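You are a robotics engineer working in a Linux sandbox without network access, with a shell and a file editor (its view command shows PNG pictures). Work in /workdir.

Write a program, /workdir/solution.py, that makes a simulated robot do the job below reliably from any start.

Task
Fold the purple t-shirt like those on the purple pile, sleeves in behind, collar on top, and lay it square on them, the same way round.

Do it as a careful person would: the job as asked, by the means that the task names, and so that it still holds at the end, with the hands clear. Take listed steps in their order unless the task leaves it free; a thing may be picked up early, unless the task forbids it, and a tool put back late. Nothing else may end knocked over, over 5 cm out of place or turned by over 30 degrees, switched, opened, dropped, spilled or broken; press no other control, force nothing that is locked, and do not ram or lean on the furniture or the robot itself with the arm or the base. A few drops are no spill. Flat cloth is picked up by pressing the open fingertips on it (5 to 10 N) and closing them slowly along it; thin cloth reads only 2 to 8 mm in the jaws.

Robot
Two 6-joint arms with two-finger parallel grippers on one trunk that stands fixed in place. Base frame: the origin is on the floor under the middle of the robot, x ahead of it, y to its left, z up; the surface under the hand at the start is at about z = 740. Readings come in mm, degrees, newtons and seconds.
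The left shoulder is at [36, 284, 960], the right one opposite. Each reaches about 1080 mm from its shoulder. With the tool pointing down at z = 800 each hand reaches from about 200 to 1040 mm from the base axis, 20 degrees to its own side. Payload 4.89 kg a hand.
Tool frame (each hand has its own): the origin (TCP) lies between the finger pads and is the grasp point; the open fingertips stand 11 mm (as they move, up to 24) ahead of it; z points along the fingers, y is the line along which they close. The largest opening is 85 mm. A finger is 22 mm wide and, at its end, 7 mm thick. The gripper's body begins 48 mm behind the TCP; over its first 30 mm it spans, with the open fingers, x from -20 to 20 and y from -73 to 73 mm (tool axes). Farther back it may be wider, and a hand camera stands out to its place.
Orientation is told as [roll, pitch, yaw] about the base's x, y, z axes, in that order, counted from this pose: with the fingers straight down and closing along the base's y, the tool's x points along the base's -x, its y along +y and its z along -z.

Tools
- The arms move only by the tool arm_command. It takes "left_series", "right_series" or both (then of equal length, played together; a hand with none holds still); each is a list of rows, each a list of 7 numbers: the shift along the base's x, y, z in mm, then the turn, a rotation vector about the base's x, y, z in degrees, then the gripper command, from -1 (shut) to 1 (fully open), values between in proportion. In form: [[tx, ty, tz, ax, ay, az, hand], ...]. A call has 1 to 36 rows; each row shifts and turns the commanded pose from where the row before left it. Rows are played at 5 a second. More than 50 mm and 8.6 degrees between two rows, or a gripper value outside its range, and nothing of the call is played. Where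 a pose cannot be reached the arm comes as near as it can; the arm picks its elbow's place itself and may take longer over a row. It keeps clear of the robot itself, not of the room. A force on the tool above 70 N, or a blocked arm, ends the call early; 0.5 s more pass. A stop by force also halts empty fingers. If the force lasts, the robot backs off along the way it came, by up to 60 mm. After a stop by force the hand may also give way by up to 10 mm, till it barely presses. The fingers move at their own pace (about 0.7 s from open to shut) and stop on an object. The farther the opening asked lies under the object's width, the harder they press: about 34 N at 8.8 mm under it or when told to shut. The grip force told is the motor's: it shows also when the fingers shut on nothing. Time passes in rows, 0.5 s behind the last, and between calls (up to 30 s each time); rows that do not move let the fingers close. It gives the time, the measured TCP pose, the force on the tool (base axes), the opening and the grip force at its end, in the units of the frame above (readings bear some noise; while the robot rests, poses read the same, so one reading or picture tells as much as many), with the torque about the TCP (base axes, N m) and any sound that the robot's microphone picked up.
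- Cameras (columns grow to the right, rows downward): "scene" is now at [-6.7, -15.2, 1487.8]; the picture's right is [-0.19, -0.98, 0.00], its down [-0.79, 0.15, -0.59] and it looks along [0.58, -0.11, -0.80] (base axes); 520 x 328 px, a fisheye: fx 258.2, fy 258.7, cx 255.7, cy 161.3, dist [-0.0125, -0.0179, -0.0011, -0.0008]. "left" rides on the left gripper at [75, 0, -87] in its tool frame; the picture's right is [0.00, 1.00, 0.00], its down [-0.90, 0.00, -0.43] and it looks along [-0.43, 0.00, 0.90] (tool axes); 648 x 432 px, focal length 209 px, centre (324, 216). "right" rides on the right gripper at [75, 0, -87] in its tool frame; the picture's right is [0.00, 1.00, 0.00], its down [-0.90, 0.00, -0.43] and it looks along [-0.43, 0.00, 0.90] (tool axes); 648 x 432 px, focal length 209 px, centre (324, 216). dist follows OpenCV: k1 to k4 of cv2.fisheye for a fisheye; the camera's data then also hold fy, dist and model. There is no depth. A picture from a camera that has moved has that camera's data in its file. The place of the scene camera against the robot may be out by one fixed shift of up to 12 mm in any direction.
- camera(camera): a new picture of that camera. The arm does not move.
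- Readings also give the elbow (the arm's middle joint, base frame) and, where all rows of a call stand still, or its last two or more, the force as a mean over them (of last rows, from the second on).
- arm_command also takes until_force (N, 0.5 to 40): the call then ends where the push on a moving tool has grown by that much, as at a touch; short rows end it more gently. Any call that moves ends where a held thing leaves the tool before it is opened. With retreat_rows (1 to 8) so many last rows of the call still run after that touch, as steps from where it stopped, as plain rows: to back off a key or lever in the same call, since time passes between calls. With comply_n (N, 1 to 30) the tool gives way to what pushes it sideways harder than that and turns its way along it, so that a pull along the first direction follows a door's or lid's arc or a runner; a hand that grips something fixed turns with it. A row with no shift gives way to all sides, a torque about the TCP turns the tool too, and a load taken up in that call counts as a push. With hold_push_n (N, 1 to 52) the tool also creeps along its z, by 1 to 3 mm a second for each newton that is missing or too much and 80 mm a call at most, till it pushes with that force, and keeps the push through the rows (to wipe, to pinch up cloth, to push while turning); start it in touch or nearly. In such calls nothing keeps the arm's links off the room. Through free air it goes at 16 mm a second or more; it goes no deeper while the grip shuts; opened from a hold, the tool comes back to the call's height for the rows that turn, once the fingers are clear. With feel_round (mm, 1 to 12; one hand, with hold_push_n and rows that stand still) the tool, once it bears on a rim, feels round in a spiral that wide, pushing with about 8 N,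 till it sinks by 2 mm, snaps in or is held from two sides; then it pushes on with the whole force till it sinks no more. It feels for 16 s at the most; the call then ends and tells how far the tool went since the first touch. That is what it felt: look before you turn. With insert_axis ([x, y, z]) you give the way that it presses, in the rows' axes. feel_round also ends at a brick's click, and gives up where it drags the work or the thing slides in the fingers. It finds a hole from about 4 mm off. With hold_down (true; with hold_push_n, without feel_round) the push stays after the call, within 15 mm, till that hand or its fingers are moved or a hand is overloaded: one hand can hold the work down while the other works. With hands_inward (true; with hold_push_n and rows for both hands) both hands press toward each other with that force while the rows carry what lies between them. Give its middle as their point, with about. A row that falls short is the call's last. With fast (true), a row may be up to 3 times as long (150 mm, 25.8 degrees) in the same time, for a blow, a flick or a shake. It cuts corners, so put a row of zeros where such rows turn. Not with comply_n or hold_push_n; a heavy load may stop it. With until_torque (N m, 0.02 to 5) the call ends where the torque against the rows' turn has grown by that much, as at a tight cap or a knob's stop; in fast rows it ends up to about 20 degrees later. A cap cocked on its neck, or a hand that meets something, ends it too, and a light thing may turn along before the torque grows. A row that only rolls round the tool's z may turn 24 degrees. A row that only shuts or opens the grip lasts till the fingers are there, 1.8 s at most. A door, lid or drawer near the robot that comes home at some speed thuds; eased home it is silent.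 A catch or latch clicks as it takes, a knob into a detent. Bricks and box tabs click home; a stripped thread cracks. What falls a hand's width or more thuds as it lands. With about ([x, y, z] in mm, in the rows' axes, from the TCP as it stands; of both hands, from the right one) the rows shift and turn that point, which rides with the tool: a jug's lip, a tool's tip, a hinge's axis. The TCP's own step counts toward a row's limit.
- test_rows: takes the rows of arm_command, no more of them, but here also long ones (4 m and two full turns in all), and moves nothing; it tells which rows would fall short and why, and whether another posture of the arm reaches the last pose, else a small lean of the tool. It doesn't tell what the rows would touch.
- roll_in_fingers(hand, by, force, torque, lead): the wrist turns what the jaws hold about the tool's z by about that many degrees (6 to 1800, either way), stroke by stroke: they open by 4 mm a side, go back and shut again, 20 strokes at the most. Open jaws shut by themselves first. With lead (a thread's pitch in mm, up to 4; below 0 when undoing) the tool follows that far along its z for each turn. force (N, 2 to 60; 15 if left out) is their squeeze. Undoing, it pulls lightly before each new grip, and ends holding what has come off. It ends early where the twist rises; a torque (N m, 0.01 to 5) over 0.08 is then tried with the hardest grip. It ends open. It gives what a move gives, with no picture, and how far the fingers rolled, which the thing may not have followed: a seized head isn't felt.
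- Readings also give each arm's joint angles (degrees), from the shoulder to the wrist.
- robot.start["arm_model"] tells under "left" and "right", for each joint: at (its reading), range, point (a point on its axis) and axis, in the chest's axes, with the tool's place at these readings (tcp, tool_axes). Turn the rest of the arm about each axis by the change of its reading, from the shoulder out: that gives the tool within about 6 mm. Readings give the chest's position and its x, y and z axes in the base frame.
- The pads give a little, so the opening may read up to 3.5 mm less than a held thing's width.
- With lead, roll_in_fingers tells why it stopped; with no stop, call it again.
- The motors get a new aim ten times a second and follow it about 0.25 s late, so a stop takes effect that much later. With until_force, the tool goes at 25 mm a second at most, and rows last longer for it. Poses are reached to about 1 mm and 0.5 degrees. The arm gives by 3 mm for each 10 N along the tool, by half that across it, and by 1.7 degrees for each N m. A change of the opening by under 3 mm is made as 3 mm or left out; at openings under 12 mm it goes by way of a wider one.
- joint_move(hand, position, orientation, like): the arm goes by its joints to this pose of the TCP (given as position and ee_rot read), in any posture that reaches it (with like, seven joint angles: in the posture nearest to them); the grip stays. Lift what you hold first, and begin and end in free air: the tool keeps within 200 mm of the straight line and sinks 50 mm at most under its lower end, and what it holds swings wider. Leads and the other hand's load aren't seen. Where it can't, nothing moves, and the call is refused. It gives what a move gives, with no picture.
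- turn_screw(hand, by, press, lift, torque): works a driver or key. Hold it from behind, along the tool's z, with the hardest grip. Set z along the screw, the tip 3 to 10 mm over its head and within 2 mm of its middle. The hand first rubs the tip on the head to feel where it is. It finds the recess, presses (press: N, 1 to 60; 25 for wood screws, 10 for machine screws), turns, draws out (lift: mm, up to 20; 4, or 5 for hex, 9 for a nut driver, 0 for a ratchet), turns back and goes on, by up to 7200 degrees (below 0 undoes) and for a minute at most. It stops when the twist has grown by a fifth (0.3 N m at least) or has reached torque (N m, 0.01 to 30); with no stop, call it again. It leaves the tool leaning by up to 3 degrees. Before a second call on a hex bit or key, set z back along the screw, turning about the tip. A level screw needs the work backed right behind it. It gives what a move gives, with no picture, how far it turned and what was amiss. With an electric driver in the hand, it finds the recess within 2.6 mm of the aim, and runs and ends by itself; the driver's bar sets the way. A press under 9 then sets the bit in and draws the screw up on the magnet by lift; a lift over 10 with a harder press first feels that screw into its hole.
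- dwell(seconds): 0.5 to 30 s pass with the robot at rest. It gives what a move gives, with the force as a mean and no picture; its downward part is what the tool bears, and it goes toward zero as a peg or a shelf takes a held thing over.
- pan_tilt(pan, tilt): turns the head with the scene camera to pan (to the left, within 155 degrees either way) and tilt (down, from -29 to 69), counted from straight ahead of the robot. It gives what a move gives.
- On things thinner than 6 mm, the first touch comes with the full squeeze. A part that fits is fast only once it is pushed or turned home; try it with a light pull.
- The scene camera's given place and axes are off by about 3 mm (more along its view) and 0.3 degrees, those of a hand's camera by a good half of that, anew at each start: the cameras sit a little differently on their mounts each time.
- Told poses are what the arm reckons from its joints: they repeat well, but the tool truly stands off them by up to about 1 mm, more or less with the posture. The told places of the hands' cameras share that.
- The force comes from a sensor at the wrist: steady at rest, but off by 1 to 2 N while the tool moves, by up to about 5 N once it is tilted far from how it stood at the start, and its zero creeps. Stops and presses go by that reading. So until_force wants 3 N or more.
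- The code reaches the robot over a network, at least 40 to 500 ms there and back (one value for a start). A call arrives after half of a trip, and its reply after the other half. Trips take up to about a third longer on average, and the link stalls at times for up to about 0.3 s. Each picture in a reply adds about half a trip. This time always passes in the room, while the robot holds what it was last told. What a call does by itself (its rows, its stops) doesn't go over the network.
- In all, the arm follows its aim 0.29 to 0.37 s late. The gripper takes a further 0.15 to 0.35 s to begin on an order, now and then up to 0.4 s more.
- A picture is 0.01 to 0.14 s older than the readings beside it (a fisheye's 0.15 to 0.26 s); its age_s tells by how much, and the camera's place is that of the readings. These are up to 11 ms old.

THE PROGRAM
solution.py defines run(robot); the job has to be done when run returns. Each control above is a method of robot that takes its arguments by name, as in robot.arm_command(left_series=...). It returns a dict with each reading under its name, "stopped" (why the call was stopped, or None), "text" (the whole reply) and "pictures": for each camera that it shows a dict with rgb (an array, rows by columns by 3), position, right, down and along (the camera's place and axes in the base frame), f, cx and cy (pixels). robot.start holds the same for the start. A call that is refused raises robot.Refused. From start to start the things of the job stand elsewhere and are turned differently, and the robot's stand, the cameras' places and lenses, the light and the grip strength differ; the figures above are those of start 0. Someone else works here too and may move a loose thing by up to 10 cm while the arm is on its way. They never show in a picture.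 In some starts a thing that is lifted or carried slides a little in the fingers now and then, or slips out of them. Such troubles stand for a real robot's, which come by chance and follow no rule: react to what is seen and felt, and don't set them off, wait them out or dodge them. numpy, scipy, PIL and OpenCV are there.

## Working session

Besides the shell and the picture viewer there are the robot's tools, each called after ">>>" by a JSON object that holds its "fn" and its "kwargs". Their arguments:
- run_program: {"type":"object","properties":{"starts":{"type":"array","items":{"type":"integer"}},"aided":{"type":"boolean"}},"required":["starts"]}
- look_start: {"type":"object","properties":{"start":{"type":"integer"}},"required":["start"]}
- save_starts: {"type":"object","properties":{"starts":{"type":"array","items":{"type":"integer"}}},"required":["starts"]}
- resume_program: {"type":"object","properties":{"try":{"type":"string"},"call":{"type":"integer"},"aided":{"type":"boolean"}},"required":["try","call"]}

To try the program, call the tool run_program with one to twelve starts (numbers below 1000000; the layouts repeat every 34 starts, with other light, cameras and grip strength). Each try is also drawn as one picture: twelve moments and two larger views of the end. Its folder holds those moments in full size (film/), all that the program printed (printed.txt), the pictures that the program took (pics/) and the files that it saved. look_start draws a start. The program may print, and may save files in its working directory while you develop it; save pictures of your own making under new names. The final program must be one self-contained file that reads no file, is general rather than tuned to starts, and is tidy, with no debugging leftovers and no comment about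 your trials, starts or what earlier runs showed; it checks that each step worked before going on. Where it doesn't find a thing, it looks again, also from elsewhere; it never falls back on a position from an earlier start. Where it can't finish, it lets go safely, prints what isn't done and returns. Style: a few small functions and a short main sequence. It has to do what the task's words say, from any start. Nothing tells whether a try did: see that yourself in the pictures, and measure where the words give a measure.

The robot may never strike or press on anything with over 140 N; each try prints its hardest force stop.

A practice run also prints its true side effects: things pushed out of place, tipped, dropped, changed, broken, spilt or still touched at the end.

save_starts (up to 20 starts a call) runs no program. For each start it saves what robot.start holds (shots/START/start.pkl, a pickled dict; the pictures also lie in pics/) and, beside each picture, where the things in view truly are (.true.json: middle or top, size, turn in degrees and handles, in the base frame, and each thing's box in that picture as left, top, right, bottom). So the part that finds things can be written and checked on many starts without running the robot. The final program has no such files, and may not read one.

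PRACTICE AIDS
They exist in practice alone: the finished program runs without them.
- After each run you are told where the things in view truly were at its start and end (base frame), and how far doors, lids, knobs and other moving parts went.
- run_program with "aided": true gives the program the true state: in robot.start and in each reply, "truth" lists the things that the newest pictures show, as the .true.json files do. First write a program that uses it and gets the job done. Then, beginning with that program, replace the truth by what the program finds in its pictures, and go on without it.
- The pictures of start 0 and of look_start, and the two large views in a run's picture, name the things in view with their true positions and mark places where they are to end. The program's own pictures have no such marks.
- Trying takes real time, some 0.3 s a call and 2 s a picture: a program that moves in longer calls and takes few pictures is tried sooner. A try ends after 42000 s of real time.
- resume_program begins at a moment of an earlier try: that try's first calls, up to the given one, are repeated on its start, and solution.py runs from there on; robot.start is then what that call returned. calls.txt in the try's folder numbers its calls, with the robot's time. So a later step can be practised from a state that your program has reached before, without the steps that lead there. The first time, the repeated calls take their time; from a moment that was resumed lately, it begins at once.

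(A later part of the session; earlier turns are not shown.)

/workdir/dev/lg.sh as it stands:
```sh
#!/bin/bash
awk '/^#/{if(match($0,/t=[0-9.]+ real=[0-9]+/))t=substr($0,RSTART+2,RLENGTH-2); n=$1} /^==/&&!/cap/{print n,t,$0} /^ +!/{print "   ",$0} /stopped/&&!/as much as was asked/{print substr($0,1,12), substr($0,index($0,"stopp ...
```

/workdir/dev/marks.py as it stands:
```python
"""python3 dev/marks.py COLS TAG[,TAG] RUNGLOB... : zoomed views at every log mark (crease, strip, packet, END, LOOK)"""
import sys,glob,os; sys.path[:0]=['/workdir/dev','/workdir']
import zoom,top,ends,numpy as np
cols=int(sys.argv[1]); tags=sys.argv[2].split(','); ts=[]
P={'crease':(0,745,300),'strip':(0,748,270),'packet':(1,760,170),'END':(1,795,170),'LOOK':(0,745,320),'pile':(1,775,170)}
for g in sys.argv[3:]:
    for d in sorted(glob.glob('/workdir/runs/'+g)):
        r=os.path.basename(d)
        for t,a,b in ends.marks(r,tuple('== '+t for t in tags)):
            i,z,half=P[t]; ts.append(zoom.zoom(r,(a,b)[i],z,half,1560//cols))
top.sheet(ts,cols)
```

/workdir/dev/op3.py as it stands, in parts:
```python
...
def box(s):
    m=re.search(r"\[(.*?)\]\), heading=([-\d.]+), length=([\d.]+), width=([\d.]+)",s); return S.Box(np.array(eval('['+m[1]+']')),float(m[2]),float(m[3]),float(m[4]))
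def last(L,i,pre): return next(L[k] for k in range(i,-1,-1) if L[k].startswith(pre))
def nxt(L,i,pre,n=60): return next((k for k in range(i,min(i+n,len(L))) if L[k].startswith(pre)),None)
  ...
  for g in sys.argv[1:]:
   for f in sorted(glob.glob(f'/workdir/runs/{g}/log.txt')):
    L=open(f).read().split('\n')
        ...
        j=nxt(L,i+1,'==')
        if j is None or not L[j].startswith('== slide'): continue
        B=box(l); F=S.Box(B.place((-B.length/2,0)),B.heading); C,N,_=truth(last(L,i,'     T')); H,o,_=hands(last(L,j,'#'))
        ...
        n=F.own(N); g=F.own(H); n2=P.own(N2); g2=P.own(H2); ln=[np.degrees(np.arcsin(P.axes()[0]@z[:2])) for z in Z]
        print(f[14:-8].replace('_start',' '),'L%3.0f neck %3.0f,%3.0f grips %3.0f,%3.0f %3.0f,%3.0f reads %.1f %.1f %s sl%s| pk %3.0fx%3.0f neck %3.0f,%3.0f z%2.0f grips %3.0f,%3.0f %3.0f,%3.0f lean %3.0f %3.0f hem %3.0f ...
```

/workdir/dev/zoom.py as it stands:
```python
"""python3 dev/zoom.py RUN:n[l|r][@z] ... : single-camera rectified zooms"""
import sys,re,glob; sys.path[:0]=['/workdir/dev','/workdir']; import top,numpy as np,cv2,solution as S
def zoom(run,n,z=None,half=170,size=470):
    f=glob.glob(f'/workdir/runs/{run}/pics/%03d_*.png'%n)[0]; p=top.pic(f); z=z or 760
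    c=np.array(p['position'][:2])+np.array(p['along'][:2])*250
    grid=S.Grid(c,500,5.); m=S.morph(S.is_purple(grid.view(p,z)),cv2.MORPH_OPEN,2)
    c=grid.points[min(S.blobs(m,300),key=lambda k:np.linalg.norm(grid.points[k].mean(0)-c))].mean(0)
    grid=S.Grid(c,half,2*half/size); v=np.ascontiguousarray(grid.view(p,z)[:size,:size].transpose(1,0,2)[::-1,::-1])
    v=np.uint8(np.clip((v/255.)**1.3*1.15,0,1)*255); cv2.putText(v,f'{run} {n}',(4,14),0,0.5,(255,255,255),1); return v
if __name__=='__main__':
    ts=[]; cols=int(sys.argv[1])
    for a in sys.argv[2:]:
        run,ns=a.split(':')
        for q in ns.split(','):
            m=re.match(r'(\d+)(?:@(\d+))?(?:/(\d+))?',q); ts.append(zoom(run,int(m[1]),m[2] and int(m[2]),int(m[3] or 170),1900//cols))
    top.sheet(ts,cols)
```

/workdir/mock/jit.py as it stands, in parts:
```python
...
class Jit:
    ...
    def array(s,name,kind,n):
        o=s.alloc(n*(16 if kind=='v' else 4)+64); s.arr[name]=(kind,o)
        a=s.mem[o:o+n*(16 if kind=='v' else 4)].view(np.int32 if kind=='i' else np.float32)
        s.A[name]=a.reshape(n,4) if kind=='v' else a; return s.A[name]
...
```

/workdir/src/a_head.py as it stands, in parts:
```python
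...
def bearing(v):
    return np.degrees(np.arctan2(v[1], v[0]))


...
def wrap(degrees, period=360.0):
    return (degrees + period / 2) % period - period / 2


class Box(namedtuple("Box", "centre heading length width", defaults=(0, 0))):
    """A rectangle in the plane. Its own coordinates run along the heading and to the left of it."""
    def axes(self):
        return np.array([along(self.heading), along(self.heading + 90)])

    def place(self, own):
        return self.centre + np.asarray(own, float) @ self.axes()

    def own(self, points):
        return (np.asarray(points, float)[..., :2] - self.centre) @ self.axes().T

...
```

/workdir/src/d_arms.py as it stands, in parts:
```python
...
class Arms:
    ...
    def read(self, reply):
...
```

View /tmp/m.png

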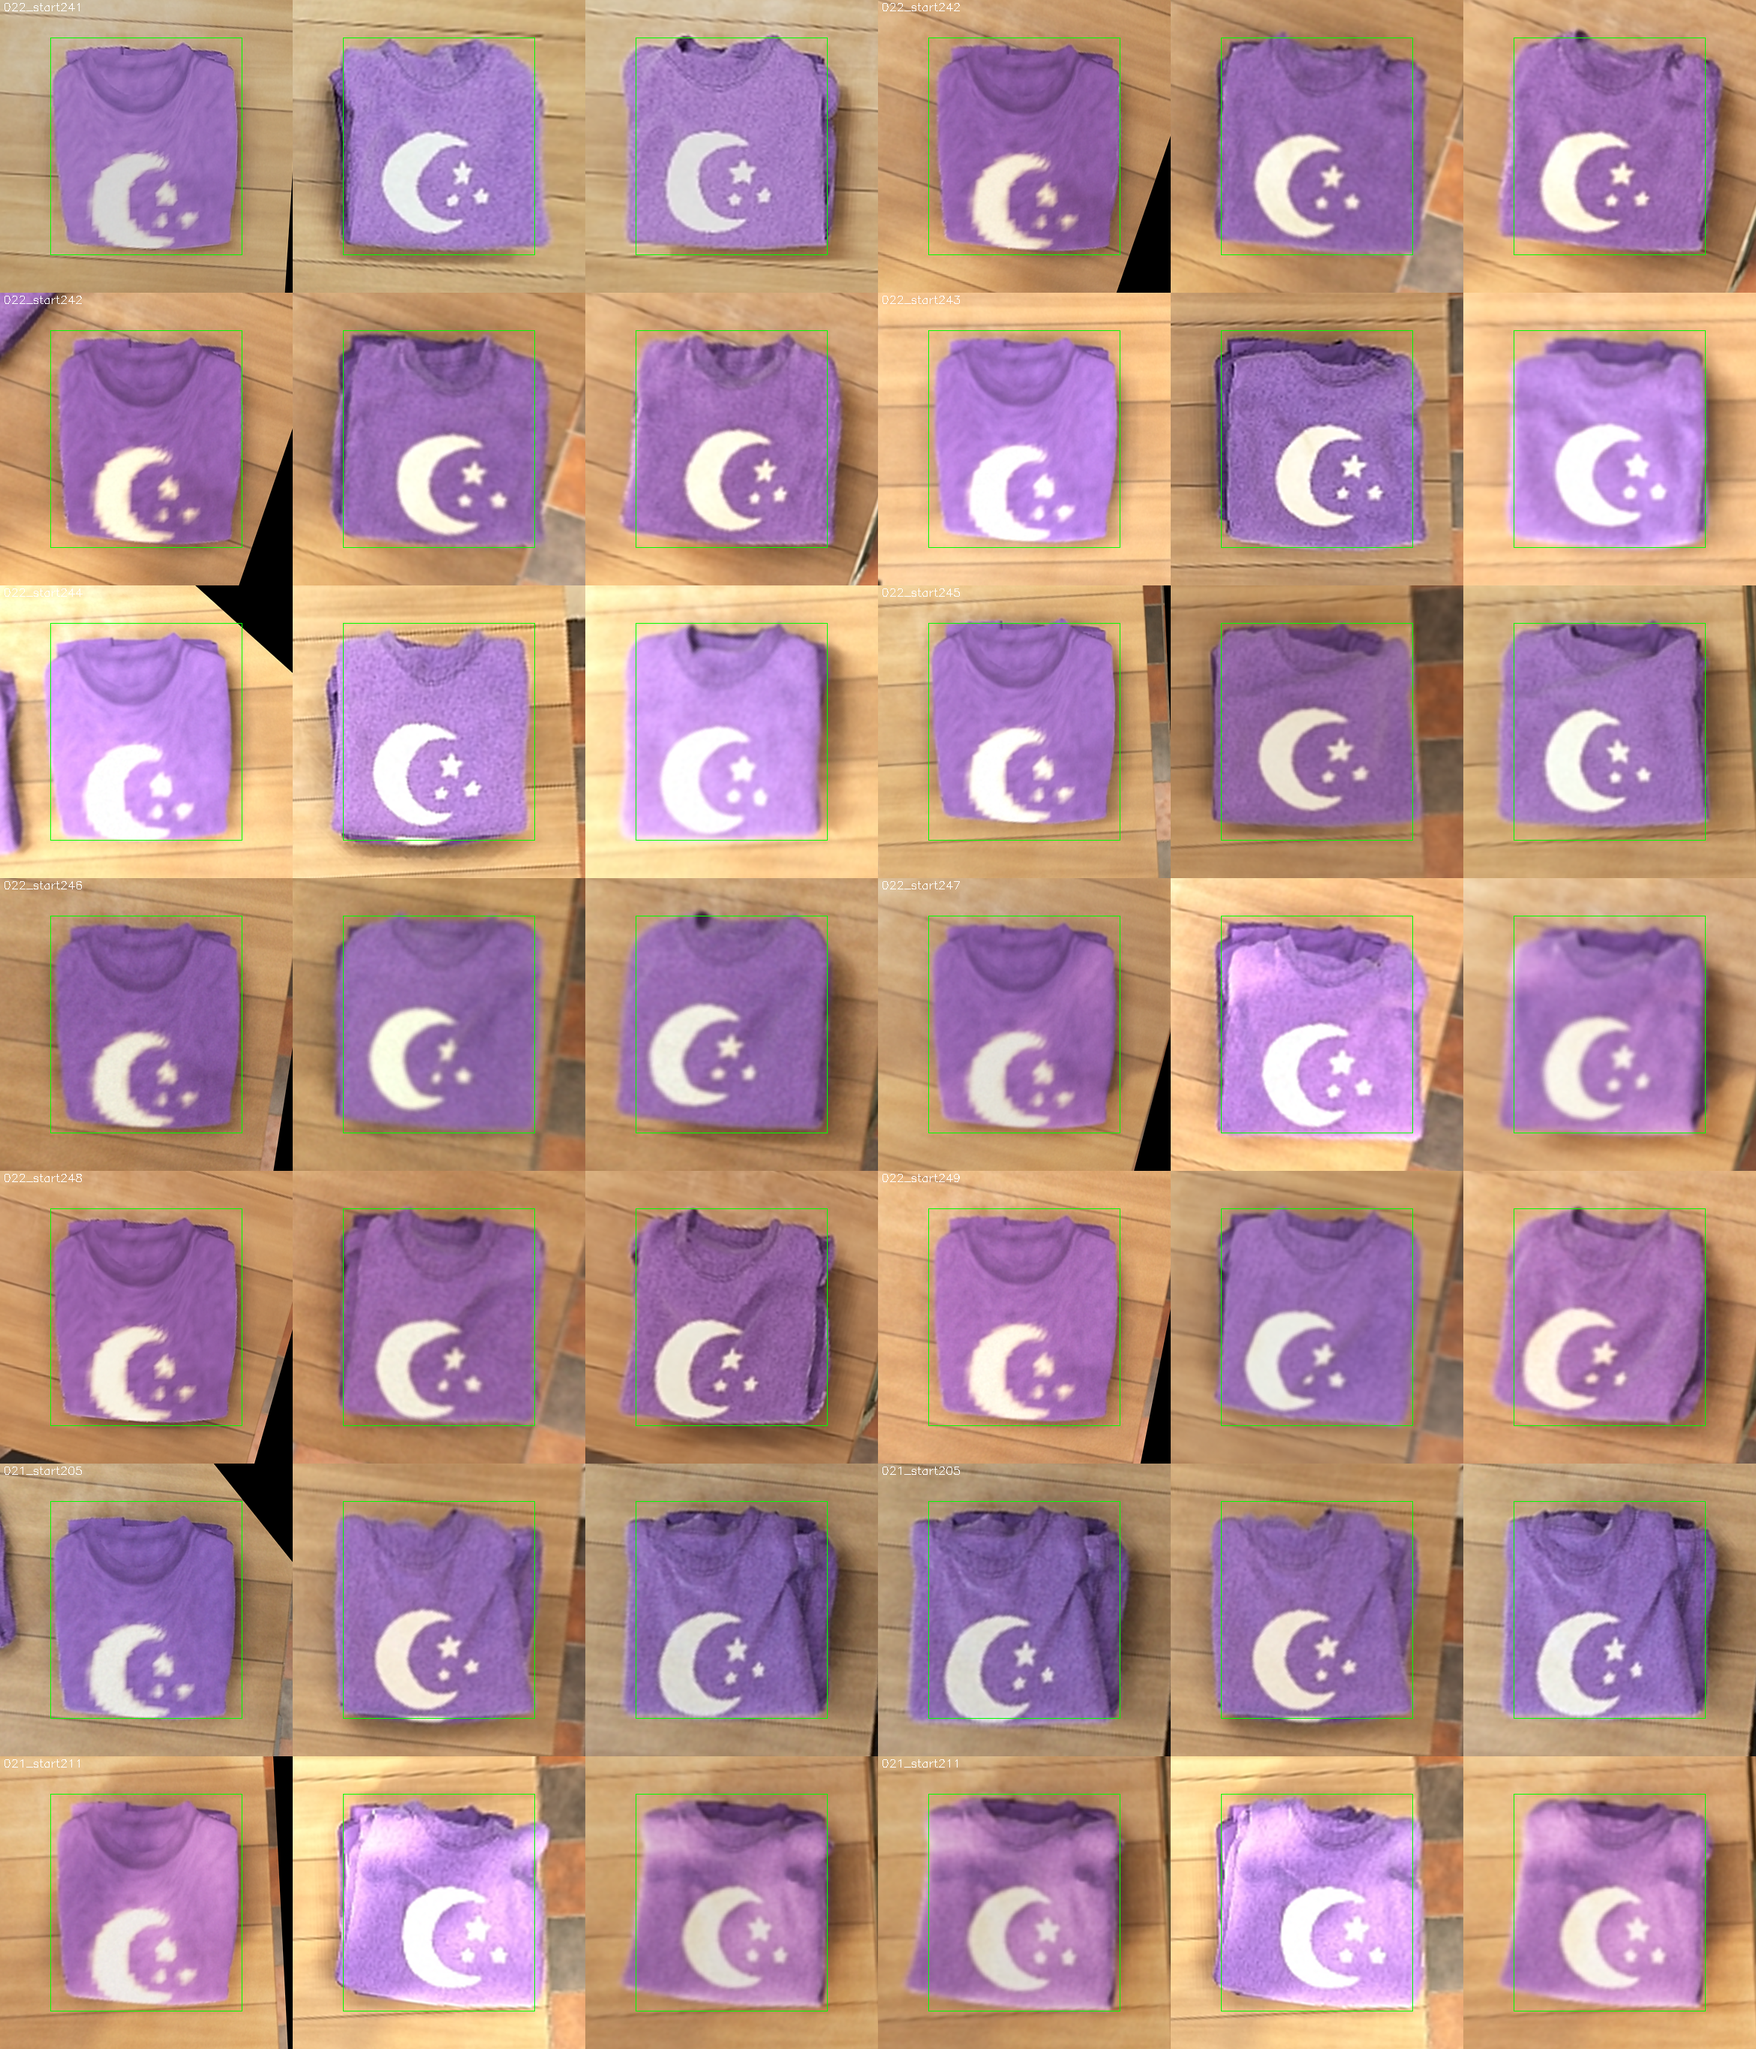

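```bash
cd /workdir; for f in runs/02[23]_*/log.txt; do python3 - $f <<'E'
import sys,re
L=open(sys.argv[1]).read().split('\n'); F=''
for i,l in enumerate(L):
    if l.startswith('== faults'): F=l[11:]
    if l.startswith('== side view'): print('      side',l.split()[-1])
    if l.startswith('== packet'):
        m=re.search(r'length=([\d.]+), width=([\d.]+)\)(.*)',l); T=next(x for x in L[i::-1] if x.startswith('     T')); tz=re.search(r"top_z': ([\d.]+)",T)[1]
        print(sys.argv[1][5:17],'packet %.0f x %.0f'%(float(m[1]),float(m[2])),F,m[3],'top',float(tz)-740)
    if l.startswith('== END'): print(sys.argv[1][5:17],'   END',F,l[6:],end='')
E
done
```

```text
022_start240 packet 230 x 215 moon [-54.  24.] turn -9 out 8 creases 0.069  ['its collar is out of place'] top 41.0
022_start241 packet 231 x 215 moon [-45.  12.] turn -4 out 14 creases 0.006  [] top 33.0
022_start241    END moon [-39.  10.] turn -3 out 14 creases 0.009  []      side 35.0
022_start242 packet 224 x 220 moon [-46.  15.] turn -4 out 12 creases 0.054  [] top 47.0
022_start242    END moon [-43.  16.] turn -4 out 13 creases 0.041  []      side 39.0
022_start242 packet 222 x 224 moon [-48.  -7.] turn 1 out 12 creases 0.09  [] top 49.0
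022_start242    END moon [-48.  -6.] turn 2 out 16 creases 0.029  []      side 36.0
022_start243 packet 241 x 203 moon [-47.  -6.] turn -5 out 11 creases 0.021  [] top 41.0
022_start243    END moon [-42. -10.] turn 2 out 12 creases 0.07  []      side 44.0
022_start244 packet 228 x 214 moon [-51.  11.] turn -6 out 9 creases 0.0  [] top 36.0
022_start244    END moon [-44.  11.] turn -7 out 9 creases 0.006  []      side 31.0
022_start245 packet 230 x 223 moon [-50.   7.] turn -4 out 10 creases 0.011  [] top 35.0
022_start245    END moon [-44.   8.] turn -1 out 12 creases 0.042  []      side 45.0
022_start246 packet 228 x 215 moon [-45.  18.] turn 0 out 11 creases 0.016  [] top 43.0
022_start246    END moon [-38.  23.] turn -6 out 12 creases 0.018  []      side 38.0
022_start247 packet 224 x 212 moon [-56.   7.] turn -7 out 7 creases 0.041  [] top 44.0
022_start247    END moon [-55.   3.] turn 0 out 9 creases 0.06  []      side 43.0
022_start248 packet 217 x 214 moon [-65.  17.] turn 19 out 7 creases 0.038  [] top 50.0
022_start248    END moon [-56.  13.] turn -9 out 6 creases 0.121  []      side 42.0
022_start249 packet 213 x 207 moon [-60.  23.] turn -9 out 12 creases 0.026  [] top 46.0
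022_start249    END moon [-51.  23.] turn -8 out 8 creases 0.112  []      side 47.0
023_start250 packet 231 x 212 moon [-53.  17.] turn -1 out 10 creases 0.018  [] top 43.0
023_start250 packet 220 x 220 moon [-48.  16.] turn -1 out 10 creases 0.019  [] top 41.0
023_start250 packet 228 x 221 moon [-47.  15.] turn -2 out 7 creases 0.014  [] top 42.0
023_start250    END moon [-45.  20.] turn -1 out 12 creases 0.05  []      side 38.54999999999998
023_start251 packet 230 x 211 moon [-45.   1.] turn -2 out 11 creases 0.034  [] top 46.0
023_start251    END moon [-38.   1.] turn -1 out 2 creases 0.033  []      side 46.0
023_start252 packet 226 x 211 moon [-47.  17.] turn -11 out 15 creases 0.006  [] top 44.0
023_start252 packet 225 x 213 moon [-47.  18.] turn -7 out 7 creases 0.004  [] top 41.0
023_start252 packet 225 x 212 moon [-47.  18.] turn -7 out 11 creases 0.005  [] top 39.0
023_start252    END moon [-39.  20.] turn -8 out 8 creases 0.154  []      side 42.0
023_start253 packet 229 x 203 moon [-44. -13.] turn -6 out 12 creases 0.028  [] top 41.0
023_start253 packet 227 x 204 moon [-43. -12.] turn 0 out 11 creases 0.02  [] top 41.0
023_start253 packet 226 x 213 moon [-42. -12.] turn 4 out 9 creases 0.001  [] top 38.0
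023_start253 packet 202 x 205 moon [-29.   0.] turn 3 out 6 creases 0.083  [] top 63.0
023_start254 packet 220 x 216 moon [-56.  16.] turn 0 out 15 creases 0.044  [] top 52.0
023_start254 packet 210 x 218 moon [-50.  17.] turn 6 out 18 creases 0.034  [] top 39.0
023_start254 packet 200 x 220 moon [-34.  21.] turn -4 out 25 creases 0.018  ['a part sticks out'] top 47.0
023_start254 packet 236 x 211 moon [-54.   3.] turn 2 out 11 creases 0.028  [] top 44.0
023_start254    END moon [-44.  -8.] turn 2 out 14 creases 0.053  []      side 56.0
023_start255 packet 228 x 207 moon [-43.  12.] turn 0 out 12 creases 0.178  [] top 35.0
023_start255 packet 223 x 210 moon [-35.  12.] turn 1 out 16 creases 0.103  [] top 35.0
023_start255 packet 231 x 212 moon [-38.  12.] turn -1 out 10 creases 0.05  [] top 32.0
023_start255    END moon [-36.  15.] turn -2 out 14 creases 0.061  []      side 31.0
023_start256 packet 222 x 211 moon [-54.  -4.] turn 10 out 16 creases 0.066  [] top 42.0
023_start256 packet 210 x 216 moon [-35.  -0.] turn 10 out 17 creases 0.022  [] top 41.0
023_start256 packet 215 x 218 moon [-35.  -2.] turn 8 out 22 creases 0.047  ['a part sticks out'] top 42.0
023_start256 packet 222 x 203 moon [-52.   9.] turn 4 out 11 creases 0.009  [] top 40.0
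023_start256    END moon [-40.   4.] turn -3 out 8 creases 0.024  []      side 36.0
023_start258 packet 224 x 222 moon [-53.  17.] turn -3 out 9 creases 0.055  [] top 42.0
023_start258 packet 222 x 223 moon [-49.  15.] turn -2 out 8 creases 0.069  [] top 37.0
023_start258 packet 223 x 222 moon [-50.  14.] turn 4 out 7 creases 0.064  [] top 38.0
023_start258    END moon [-48.  15.] turn 2 out 12 creases 0.053  []      side 41.0
023_start259 packet 227 x 211 moon [-62.   8.] turn 8 out 5 creases 0.075  [] top 40.0
023_start259 packet 224 x 214 moon [-58.  11.] turn 12 out 8 creases 0.054  [] top 37.0
023_start259 packet 232 x 221 moon [-58.  13.] turn 14 out 8 creases 0.009  [] top 38.0
023_start259    END moon [-58.  10.] turn -1 out 11 creases 0.025  []      side 38.0
023_start259 packet 227 x 219 moon [-54.   5.] turn 5 out 8 creases 0.042  [] top 43.0
023_start259    END moon [-46.   5.] turn -7 out 9 creases 0.073  []      side 42.0
023_start260 packet 227 x 213 moon [-41.  18.] turn -5 out 11 creases 0.122  [] top 53.0
023_start260 packet 232 x 220 moon [-45.  17.] turn 0 out 11 creases 0.022  [] top 34.0
023_start260    END moon [-44.  16.] turn -1 out 9 creases 0.058  []      side 41.0
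023_start261 packet 218 x 223 moon [-24. -10.] turn 0 out 8 creases 0.093  [] top 62.0
023_start261 packet 186 x 226 moon [  4. -10.] turn 2 out 27 creases 0.081  ['its collar is out of place', 'a part sticks out'] top 68.0
023_start261 packet 205 x 207 moon [-39.   7.] turn -1 out 4 creases 0.16  [] top 65.0
```

```bash
cd /workdir; cat dev/op3v.py | head -30; rm -f /tmp/m.png; python3 dev/marks.py 6 strip,packet 023_start261 023_start253 022_start240 021_start208 021_start218 021_start232 021_start236
```

```text
"""collar end of each strip with the fingers' footprints, and the packet that came of it"""
import sys,glob,os; sys.path[:0]=['/workdir/dev','/workdir']
from op3 import *
import top,ends,cv2
def rect(d,n,F,a,b,z,k):
    A,B=np.mgrid[a[0]:a[1]:-k,b[0]:b[1]:-k]; pts=np.dstack([F.place(np.dstack([A,B])),np.full(A.shape,z)]).astype(np.float32)
    ps=[top.pic(glob.glob(f'{d}/pics/%03d_*.png'%m)[0]) for m in n]; p=min(ps,key=lambda p:np.linalg.norm(np.array(p['position'][:2])+np.array(p['along'][:2])*100-F.place((np.mean(a),0))))
    v=cv2.remap(p['rgb'],S.project(p,pts),None,cv2.INTER_CUBIC).astype(np.float32); m=S.is_purple(np.uint8(v)); mu=np.median(v[m],0) if m.any() else 128
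    return np.uint8(np.clip((v/mu*(130,90,190)-(130,90,190))*1.8+(130,90,190),0,255))
if __name__=='__main__':
  ts=[]
  for g in sys.argv[2:]:
   for d in sorted(glob.glob(f'/workdir/runs/{g}')):
    r=os.path.basename(d); L=open(d+'/log.txt').read().split('\n'); M=ends.marks(r,('== strip','== packet')); I=[i for i,l in enumerate(L) if l.startswith(('== strip','== packet'))]
    for q,(i,m) in enumerate(zip(I,M)):
        if m[0]!='strip' or q+1>=len(M) or M[q+1][0]!='packet': continue
        j=nxt(L,i+1,'=='); B=box(L[i]); F=S.Box(B.place((-B.length/2,0)),B.heading); H,o,_=hands(last(L,j,'#')); k=0.7
        v=rect(d,m[1:],F,(500,300),(135,-135),748,k); side=L[j].split()[-1]
        for h,name in zip(F.own(H),S.HANDS):
            w=(48 if name==side else 42)/2
            for s in (1,-1): cv2.rectangle(v,(int((135-h[1]-11)/k),int((500-h[0]-s*w)/k)),(int((135-h[1]+11)/k),int((500-h[0]-s*(w+7))/k)),(0,255,255) if name=='left' else (255,0,0),1)
        cv2.putText(v,f'{r[9:]} L{o[0]} R{o[1]}',(4,280),0,0.5,(0,0,0),2); P=box(L[I[q+1]])
        ts.append(np.vstack([v,rect(d,M[q+1][1:],P,(140,-30),(135,-135),762,k)]))
  top.sheet(ts,int(sys.argv[1]))
```

View /tmp/m.png

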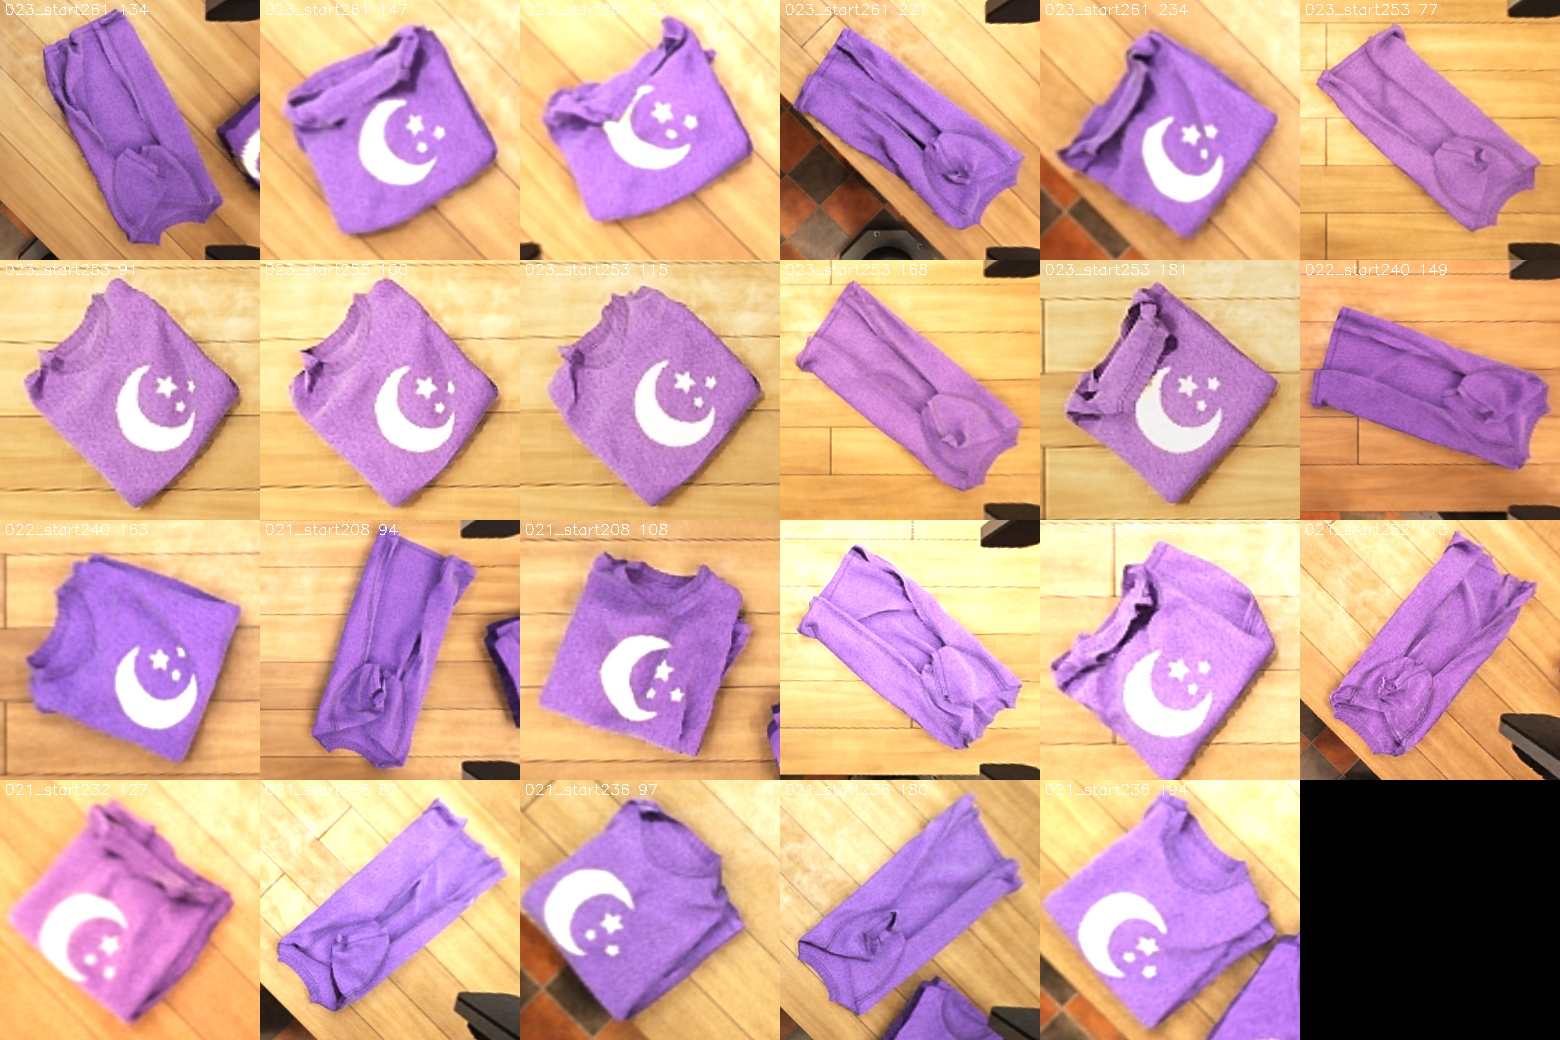

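```bash
cd /workdir; cat dev/op3.py; cat > /tmp/q.py <<'E'
import sys,glob; sys.path[:0]=['/workdir/dev','/workdir']
from op3 import *
from scipy.spatial.transform import Rotation as R
def full(l):
    out=[]
    for m in re.finditer(r'[lr]\(([^|]*)\|([^|]*)\|F ([^|]*)\|o ([\d.]+)\)',l):
        p=np.array(m[1].split(),float); r=R.from_euler('xyz',np.array(m[2].split(),float),degrees=True); z=r.apply([0,0,-1]); y=r.apply([0,1,0])
        out.append((p+22*z,z,y,float(m[4]),np.array(m[3].split(),float)))
    return out
for g in sys.argv[1:]:
 for f in sorted(glob.glob(f'/workdir/runs/{g}/log.txt')):
    L=open(f).read().split('\n')
    for i,l in enumerate(L):
        if not l.startswith('== slide'): continue
        B=box(last(L,i,'== strip')); F=S.Box(B.place((-B.length/2,0)),B.heading); k=nxt(L,i,'== packet',80)
        if not k: continue
        P=full(last(L,i,'#')); m=next(x for x in range(i,k) if L[x].startswith('#') and len(full(L[x]))==2 and min(q[3] for q in full(L[x]))>20); Q=full(L[m])
        tz=float(re.search(r"top_z': ([\d.]+)",last(L,k,'     T'))[1])-740
        ang=lambda y:round(S.wrap(S.bearing(F.axes()@y[:2]),180)); ln=lambda z:np.round(np.degrees(np.arcsin(F.axes()@z[:2]))).astype(int)
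        print(f[14:-8].replace('_start',' '),'top %2.0f'%tz,'hd %4.0f'%S.wrap(B.heading),'len %.0f'%B.length,l.split()[2].rjust(3),'pinch',*[f'{F.own(p[0]).round().astype(int)} jaw {ang(p[2]):3d} lean {ln(p[1])} o {p[3]}' for p in P],'| end',*[f'z {q[0][2]-740:.0f} lean {ln(q[1])}' for q in Q],'d %.0f>%.0f'%(np.linalg.norm(P[0][0][:2]-P[1][0][:2]),np.linalg.norm(Q[0][0][:2]-Q[1][0][:2])))
E
python3 /tmp/q.py '021_*' '022_*' '023_*'
```

```text
import glob,re,sys
sys.path[:0]=['/workdir']
import numpy as np,solution as S
from scipy.spatial.transform import Rotation as R
def hands(l):
    P=re.findall(r'[lr]\((.*?)\|(.*?)\|F.*?\|o ([-\d.]+)\)',l)
    return [np.array(p.split(),float)+22*R.from_euler('xyz',np.array(r.split(),float),degrees=True).apply([0,0,-1]) for p,r,_ in P],[float(o) for *_,o in P],[R.from_euler('xyz',np.array(r.split(),float),degrees=True).apply([0,0,-1]) for _,r,_ in P]
def truth(l):
    a,b=l.strip()[2:].split(' N '); return np.array([q.split() for q in a.split('|')],float),np.array(b.split()[:3],float),eval('{'+l.split('{',1)[1])
def box(s):
    m=re.search(r"\[(.*?)\]\), heading=([-\d.]+), length=([\d.]+), width=([\d.]+)",s); return S.Box(np.array(eval('['+m[1]+']')),float(m[2]),float(m[3]),float(m[4]))
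def last(L,i,pre): return next(L[k] for k in range(i,-1,-1) if L[k].startswith(pre))
def nxt(L,i,pre,n=60): return next((k for k in range(i,min(i+n,len(L))) if L[k].startswith(pre)),None)
if __name__=='__main__':
  for g in sys.argv[1:]:
   for f in sorted(glob.glob(f'/workdir/runs/{g}/log.txt')):
    L=open(f).read().split('\n')
    for i,l in enumerate(L):
        if not l.startswith('== strip'): continue
        j=nxt(L,i+1,'==')
        if j is None or not L[j].startswith('== slide'): continue
        B=box(l); F=S.Box(B.place((-B.length/2,0)),B.heading); C,N,_=truth(last(L,i,'     T')); H,o,_=hands(last(L,j,'#'))
        k=nxt(L,j,'== packet')
        if k is None: continue
        P=box(L[k]); C2,N2,D=truth(last(L,k,'     T')); r=next(m for m in range(j+1,k) if L[m].startswith('#') and len(hands(L[m])[1])==2 and min(hands(L[m])[1])>15); H2,_,Z=hands(L[r]); fl=last(L,k,'== faults') if any(x.startswith('== faults') for x in L[j:k]) else ''
        n=F.own(N); g=F.own(H); n2=P.own(N2); g2=P.own(H2); ln=[np.degrees(np.arcsin(P.axes()[0]@z[:2])) for z in Z]
        print(f[14:-8].replace('_start',' '),'L%3.0f neck %3.0f,%3.0f grips %3.0f,%3.0f %3.0f,%3.0f reads %.1f %.1f %s sl%s| pk %3.0fx%3.0f neck %3.0f,%3.0f z%2.0f grips %3.0f,%3.0f %3.0f,%3.0f lean %3.0f %3.0f hem %3.0f %3.0f top %2.0f'%(B.length,*n,*g.ravel(),*o,L[j].split()[-1][0],L[j].split()[2].ljust(3),P.length,P.width,*n2,N2[2]-740,*g2.ravel(),*ln,*P.own(C2[:2])[:,0],D['top_z']-740),re.sub(r' +',' ',fl[11:]).replace('creases','c'))
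021 205 top 36 hd  152 len 462 150 pinch [440 -82] jaw   0 lean [-4  0] o 3.9 [437  77] jaw  -1 lean [-4  0] o 6.6 | end z 20 lean [ 6 -3] z 20 lean [25  0] d 159>160
021 208 top 42 hd  162 len 453   0 pinch [429 -79] jaw  -1 lean [-7  0] o 3.5 [433  82] jaw   0 lean [-7  0] o 4.4 | end z 20 lean [25  0] z 20 lean [25  0] d 160>161
021 211 top 34 hd -131 len 461 300 pinch [438 -76] jaw   0 lean [-4  0] o 6.7 [439  80] jaw   0 lean [-4  0] o 7.3 | end z 20 lean [25  0] z 20 lean [-3  7] d 157>157
021 218 top 57 hd -129 len 449 225 pinch [421 -78] jaw   0 lean [-4  0] o 4.3 [424  76] jaw   0 lean [-4  0] o 5.9 | end z 20 lean [25  0] z 20 lean [4 5] d 154>154
021 232 top 57 hd  142 len 449 150 pinch [424 -82] jaw   0 lean [-8  0] o 3.5 [420  75] jaw   0 lean [-8  0] o 6.4 | end z 21 lean [-11  -8] z 20 lean [25  0] d 157>159
021 236 top 45 hd  131 len 463 300 pinch [443 -81] jaw   1 lean [-7  0] o 3.6 [439  75] jaw   0 lean [-8  0] o 6.7 | end z 20 lean [-16 -10] z 20 lean [25  0] d 156>158
021 236 top 32 hd  131 len 461 300 pinch [437 -84] jaw   0 lean [-8  0] o 7.6 [438  81] jaw   0 lean [-7  0] o 6.1 | end z 20 lean [-22  -5] z 20 lean [25  0] d 164>165
022 240 top 41 hd -110 len 464 150 pinch [441 -83] jaw -12 lean [-4  1] o 4.0 [429  85] jaw  12 lean [-5 -1] o 7.2 | end z 20 lean [25 -1] z 20 lean [6 4] d 168>165
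022 241 top 33 hd  140 len 461 225 pinch [433 -80] jaw -30 lean [-3  2] o 7.0 [426  81] jaw  30 lean [-3 -2] o 4.8 | end z 20 lean [ 8 -4] z 20 lean [25 -1] d 162>158
022 242 top 47 hd -119 len 467 150 pinch [434 -87] jaw -30 lean [-3  2] o 4.4 [432  83] jaw  30 lean [-3 -2] o 6.3 | end z 20 lean [25  0] z 21 lean [13  1] d 170>166
022 242 top 49 hd  160 len 446   0 pinch [414 -86] jaw -30 lean [-4  2] o 5.2 [409  88] jaw  30 lean [-3 -2] o 4.1 | end z 20 lean [25  0] z 20 lean [25  0] d 174>170
022 243 top 41 hd -120 len 465 150 pinch [441 -78] jaw -30 lean [-3  2] o 4.8 [435  77] jaw  30 lean [-3 -2] o 4.5 | end z 19 lean [25  0] z 21 lean [2 5] d 155>152
022 244 top 36 hd  139 len 466 150 pinch [444 -86] jaw -12 lean [-4  1] o 6.5 [428  82] jaw  12 lean [-4 -1] o 6.5 | end z 20 lean [-1 -8] z 20 lean [25 -1] d 169>167
022 245 top 35 hd -128 len 463 150 pinch [431 -84] jaw -30 lean [-4  2] o 5.2 [431  81] jaw  30 lean [-4 -3] o 5.2 | end z 20 lean [25  0] z 20 lean [-9  8] d 165>160
022 246 top 43 hd  161 len 464   0 pinch [435 -82] jaw -30 lean [-3  2] o 3.2 [425  80] jaw  31 lean [-3 -2] o 6.5 | end z 21 lean [23  0] z 20 lean [18 -4] d 162>157
022 247 top 44 hd -109 len 455 150 pinch [421 -80] jaw -30 lean [-3  2] o 5.1 [425  81] jaw  30 lean [-3 -2] o 4.5 | end z 20 lean [25  0] z 20 lean [-1  6] d 161>157
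022 248 top 50 hd -121 len 457 150 pinch [432 -81] jaw -11 lean [-4  1] o 4.5 [419  81] jaw  13 lean [-4 -1] o 6.4 | end z 21 lean [24  0] z 20 lean [2 5] d 163>161
022 249 top 46 hd -121 len 452 150 pinch [425 -77] jaw -30 lean [-3  3] o 4.4 [417  81] jaw  30 lean [-4 -1] o 6.7 | end z 20 lean [25  0] z 20 lean [12  2] d 158>153
023 250 top 43 hd -130 len 463 225 pinch [438 -82] jaw -30 lean [-3  3] o 4.0 [429  74] jaw  30 lean [-4 -2] o 7.7 | end z 20 lean [25  0] z 20 lean [4 3] d 157>153
023 251 top 46 hd -138 len 464 150 pinch [440 -86] jaw -31 lean [-3  2] o 8.4 [428  83] jaw  30 lean [-3 -2] o 6.8 | end z 20 lean [24 -1] z 20 lean [-15   4] d 170>167
023 252 top 44 hd -129 len 454 225 pinch [425 -83] jaw -30 lean [-3  2] o 4.4 [429  81] jaw  30 lean [-3 -2] o 6.7 | end z 20 lean [25  0] z 20 lean [0 6] d 163>160
023 253 top 41 hd -133 len 448 225 pinch [415 -77] jaw -30 lean [-3  2] o 6.8 [415  85] jaw  30 lean [-3 -2] o 5.2 | end z 20 lean [25  0] z 21 lean [6 4] d 162>155
023 253 top 63 hd -130 len 459 150 pinch [422 -80] jaw -30 lean [-4  3] o 5.7 [431  76] jaw  30 lean [-3 -2] o 5.2 | end z 20 lean [25  0] z 20 lean [-4  5] d 157>154
023 254 top 52 hd -109 len 459 225 pinch [433 -82] jaw -30 lean [-3  2] o 5.1 [418  82] jaw  30 lean [-3 -2] o 6.8 | end z 20 lean [24 -1] z 21 lean [-2  8] d 165>161
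023 254 top 44 hd -109 len 457 150 pinch [428 -82] jaw -30 lean [-3  2] o 6.5 [423  79] jaw  30 lean [-4 -2] o 5.5 | end z 20 lean [25  0] z 21 lean [-20  11] d 161>157
023 255 top 35 hd  152 len 455   0 pinch [429 -83] jaw -30 lean [-3  2] o 4.1 [430  75] jaw  29 lean [-4 -2] o 5.1 | end z 21 lean [13 -2] z 20 lean [25  0] d 158>154
023 256 top 42 hd -134 len 466 225 pinch [425 -87] jaw -30 lean [-3  2] o 5.2 [437  89] jaw  31 lean [-3 -2] o 4.0 | end z 20 lean [25  0] z 20 lean [15  2] d 177>170
023 256 top 40 hd -129 len 459 150 pinch [429 -85] jaw -30 lean [-3  2] o 4.4 [427  79] jaw  30 lean [-4 -3] o 5.2 | end z 20 lean [25  0] z 20 lean [8 4] d 164>161
023 258 top 42 hd -118 len 449 225 pinch [418 -87] jaw -30 lean [-3  2] o 7.6 [409  81] jaw  30 lean [-3 -2] o 4.8 | end z 20 lean [25 -2] z 20 lean [1 6] d 168>163
023 259 top 40 hd -130 len 461 150 pinch [430 -82] jaw -30 lean [-3  2] o 4.2 [426  75] jaw  30 lean [-3 -2] o 6.8 | end z 20 lean [25  0] z 20 lean [-1  4] d 157>154
023 259 top 43 hd -129 len 457 150 pinch [428 -88] jaw -29 lean [-3  2] o 4.6 [421  85] jaw  30 lean [-4 -2] o 4.6 | end z 20 lean [25  0] z 20 lean [-2  5] d 173>169
023 260 top 53 hd  151 len 465   0 pinch [441 -80] jaw -30 lean [-3  2] o 5.5 [435  77] jaw  30 lean [-4 -2] o 5.5 | end z 19 lean [12 -2] z 20 lean [25 -1] d 157>154
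023 261 top 62 hd -153 len 455   0 pinch [419 -83] jaw -30 lean [-3  2] o 4.8 [434  85] jaw  29 lean [-3 -2] o 8.0 | end z 20 lean [18  4] z 20 lean [-16   5] d 169>163
023 261 top 65 hd -126 len 457 150 pinch [422 -89] jaw -30 lean [-3  3] o 3.5 [431  78] jaw  30 lean [-3 -2] o 3.8 | end z 20 lean [25  0] z 21 lean [-8  9] d 166>161
```

```bash
cd /workdir; grep -n 'TROUBLE\|apart\|missed' runs/023_start253/log.txt runs/023_start254/log.txt | cut -c1-160; dev/lg.sh 023_start253 210 | grep -v '^     T' | sed -n '/TRIAL/,/apart/p' | grep -B12 -A6 'TROUBLE' | cut -c1-220 | head -60; tail -22 runs/023_start253/log.txt | grep -v '^     T' | cut -c1-200
```

```text
runs/023_start253/log.txt:147:== missed
runs/023_start253/log.txt:194:== TROUBLE the hands were stopped on their way to the cloth
runs/023_start253/log.txt:207:== apart reads [2.3, 3.1] [28, 28]
runs/023_start253/log.txt:306:== TROUBLE the shirt is not folded square
runs/023_start253/log.txt:318:== apart reads [6.8, 3.9] [28, 28]
runs/023_start253/log.txt:327:== apart reads [0.0, 0.0] [23, 28]
runs/023_start253/log.txt:336:== apart reads [4.7, 2.3] [32, 37]
runs/023_start254/log.txt:218:== TROUBLE the shirt is not folded square
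runs/023_start254/log.txt:230:== apart reads [2.5, 7.6] [28, 28]
runs/023_start254/log.txt:239:== apart reads [2.9, 5.1] [28, 23]
#77 209.0/2661 faults: moon [-43. -12.] turn 0 out 11 creases 0.02
#77 209.0/2661 packet Box(([674.1, 112. ]), 405.00, length=227.45, width=203.57) []
#77 209.0/2661 TRIAL {'end4': ((0.05, 0.2, 1), (-0.01, 0.08, 1), (0.02, 0, 1)), 'land4': -8, 'tilt4': 8, 'skew4': 25}
#77 209.0/2661 hem at 88.0 half 114
#77 209.0/2661 corners {'left': array([93.7, 95.8]), 'right': array([ 93.7, -95.8])}
#79 218.6/2837 op4 reads [8.8, 11.2]
#90 246.5/3335 faults: moon [-42. -12.] turn 4 out 9 creases 0.00
#90 246.5/3335 packet Box(([675.8, 106.9]), 406.53, length=226.47, width=212.78) []
#92 249.9/3339 pile Box(([ 507.4, -249.8]), 1.43, length=212.53, width=195.38)
#92 249.9/3339 hem at 90.0 half 113
#92 249.9/3339 corners {'left': array([100.2, 82. ]), 'right': array([100.2, -82. ])}
 ! right hand out of reach, approached as far as the arm can: row 16 (row 16: joint 3 at its end (1 is at the shoulder); short by 17.0 mm and 7.0 degrees)
#93 254.7/3344 TROUBLE the hands were stopped on their way to the cloth
TROUBLE t stopped on their way to the cloth
 ! right hand out of reach, approached as far as the arm can: row 1 (row 1: joint 3 at its end (1 is at the shoulder); short by 24.0 mm and 0.0 degrees)
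#99 260.9/3350 LOOK area 46887.5 print 4450.0 support 153 Box(([ 447.4, -164.8]), 49.16)
#101 271.4/3674 apart reads [2.3, 3.1] [28, 28]
== apart reads [4.7, 2.3] [32, 37]
#166 arm_co  t=438.9 real=6541 l(622 242 1264|-0 -0 -90|F -0 0 -1|o 3.9) r(619 90 1263|12 2 -64|F 0 -1 -1|o 2.3) 
#167 arm_co  t=440.4 real=6564 l(623 257 1267|0 0 -90|F 0 -0 -1|o 3.9) r(620 76 1267|10 1 -65|F 0 0 -0|o 2.3) 
#168 camera scene
== print pixels 388
== lay 0.9 Box(centre=array([898.,  18.]), heading=150, length=0, width=0) -1 -1 171.03650694832248
#169 arm_co  t=447.2 real=6680 l(939 92 772|7 2 -120|F -1 1 1|o 3.9) r(855 -56 772|0 0 -95|F 0 -0 1|o 2.3) 
#170 arm_co  t=448.9 real=6709 l(939 92 772|7 2 -120|F 0 0 0|o 34.1) r(855 -56 772|0 0 -95|F 0 -1 -0|o 34.3) 
#171 arm_co  t=450.3 real=6728 l(934 93 885|9 3 -120|F -0 -0 -1|o 34.1) r(856 -55 886|-0 0 -95|F 0 -1 -0|o 34.3) 
#172 arm_co  t=456.3 real=6736 l(707 259 1193|0 -0 -90|F 0 -0 -0|o 85.3) r(706 -2 1191|-2 -1 90|F 0 -1 -0|o 85.3) 
#173 camera left
#174 camera right
== LOOK area 116337.5 print 5218.75 support 554 Box(centre=array([599.1, 329.5]), heading=-46.59273256463192, length=0, width=0)
== side 1 [1.3 0.  1.5 0.9 0.  0.3]
== side -1 [2.1 0.  1.2 0.9 2.7 0.3]
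#175 arm_co  t=460.6 real=6740 l(440 449 1182|-0 0 0|F 0 -0 -1|o 85.3) r(440 -450 1183|0 -0 0|F 0 -0 0|o 85.3) 
```

```bash
cd /workdir; sed -n 183,203p runs/023_start253/log.txt | cut -c1-330; echo; grep -h '^     !' runs/02[23]_*/log.txt | sed 's/[0-9.]\+/N/g' | cut -c1-150 | sort | uniq -c | sort -rn | head -20
```

```text
#89 camera left
#90 camera right
== faults: moon [-42. -12.] turn 4 out 9 creases 0.001
== packet Box(centre=array([675.8, 106.9]), heading=406.530536563717, length=226.47027971828143, width=212.7885335874829) []
#91 arm_co  t=249.9 real=3339 l(655 222 1192|0 -0 -90|F 1 -0 0|o 85.3) r(507 -220 1013|0 0 90|F 0 -0 0|o 85.3) 
#92 camera right
== pile Box(centre=array([ 507.4, -249.8]), heading=1.4345894622547823, length=212.53701672396525, width=195.3850017151973)
== hem at 90.0 half 113
== corners {'left': array([100.2,  82. ]), 'right': array([100.2, -82. ])}
#93 arm_co  t=254.7 real=3344 l(667 216 798|-5 -0 -44|F 0 -0 0|o 67.1) r(790 94 815|-0 -27 136|F 1 -0 0|o 67.1) 
     ! right hand out of reach, approached as far as the arm can: row 16 (row 16: joint 3 at its end (1 is at the shoulder); short by 17.0 mm and 7.0 degrees)
== TROUBLE the hands were stopped on their way to the cloth
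#94 arm_co  t=256.5 real=3346 l(667 216 798|-5 0 -44|F 0 -1 -0|o 34.3) r(790 94 815|-0 -27 136|F 1 -0 0|o 34.3) 
#95 arm_co  t=257.6 real=3347 l(669 218 833|-5 0 -44|F 1 -1 -0|o 34.3) r(792 89 825|-0 -27 136|F 1 -0 -0|o 34.3) 
     ! right hand out of reach, approached as far as the arm can: row 1 (row 1: joint 3 at its end (1 is at the shoulder); short by 24.0 mm and 0.0 degrees)
#96 camera scene
#97 arm_co  t=260.9 real=3350 l(672 226 1192|-0 -0 -90|F 1 -0 -0|o 85.3) r(672 -34 1193|-0 0 90|F 0 -0 -0|o 84.8) 
#98 camera left
#99 camera right
== LOOK area 46887.5 print 4450.0 support 153 Box(centre=array([ 447.4, -164.8]), heading=49.16952540335727, length=0, width=0)
#100 arm_co  t=265.0 real=3368 l(665 215 784|0 0 -44|F 1 -0 0|o 27.6) r(784 102 784|0 0 137|F 0 -0 0|o 28.3) 

      5      ! right hand out of reach, approached as far as the arm can: row N (row N: joint N at its end (N is at the shoulder); short by N mm and N degrees
      4      ! right hand out of reach, approached as far as the arm can: row N (row N: the arm would meet the other arm; short by N mm and N degrees)
      4      ! left hand out of reach, approached as far as the arm can: row N (row N: the arm would meet the other arm; short by N mm and N degrees)
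      1      ! left hand out of reach, approached as far as the arm can: row N (row N: joint N at its end (N is at the shoulder); short by N mm and N degrees)
```

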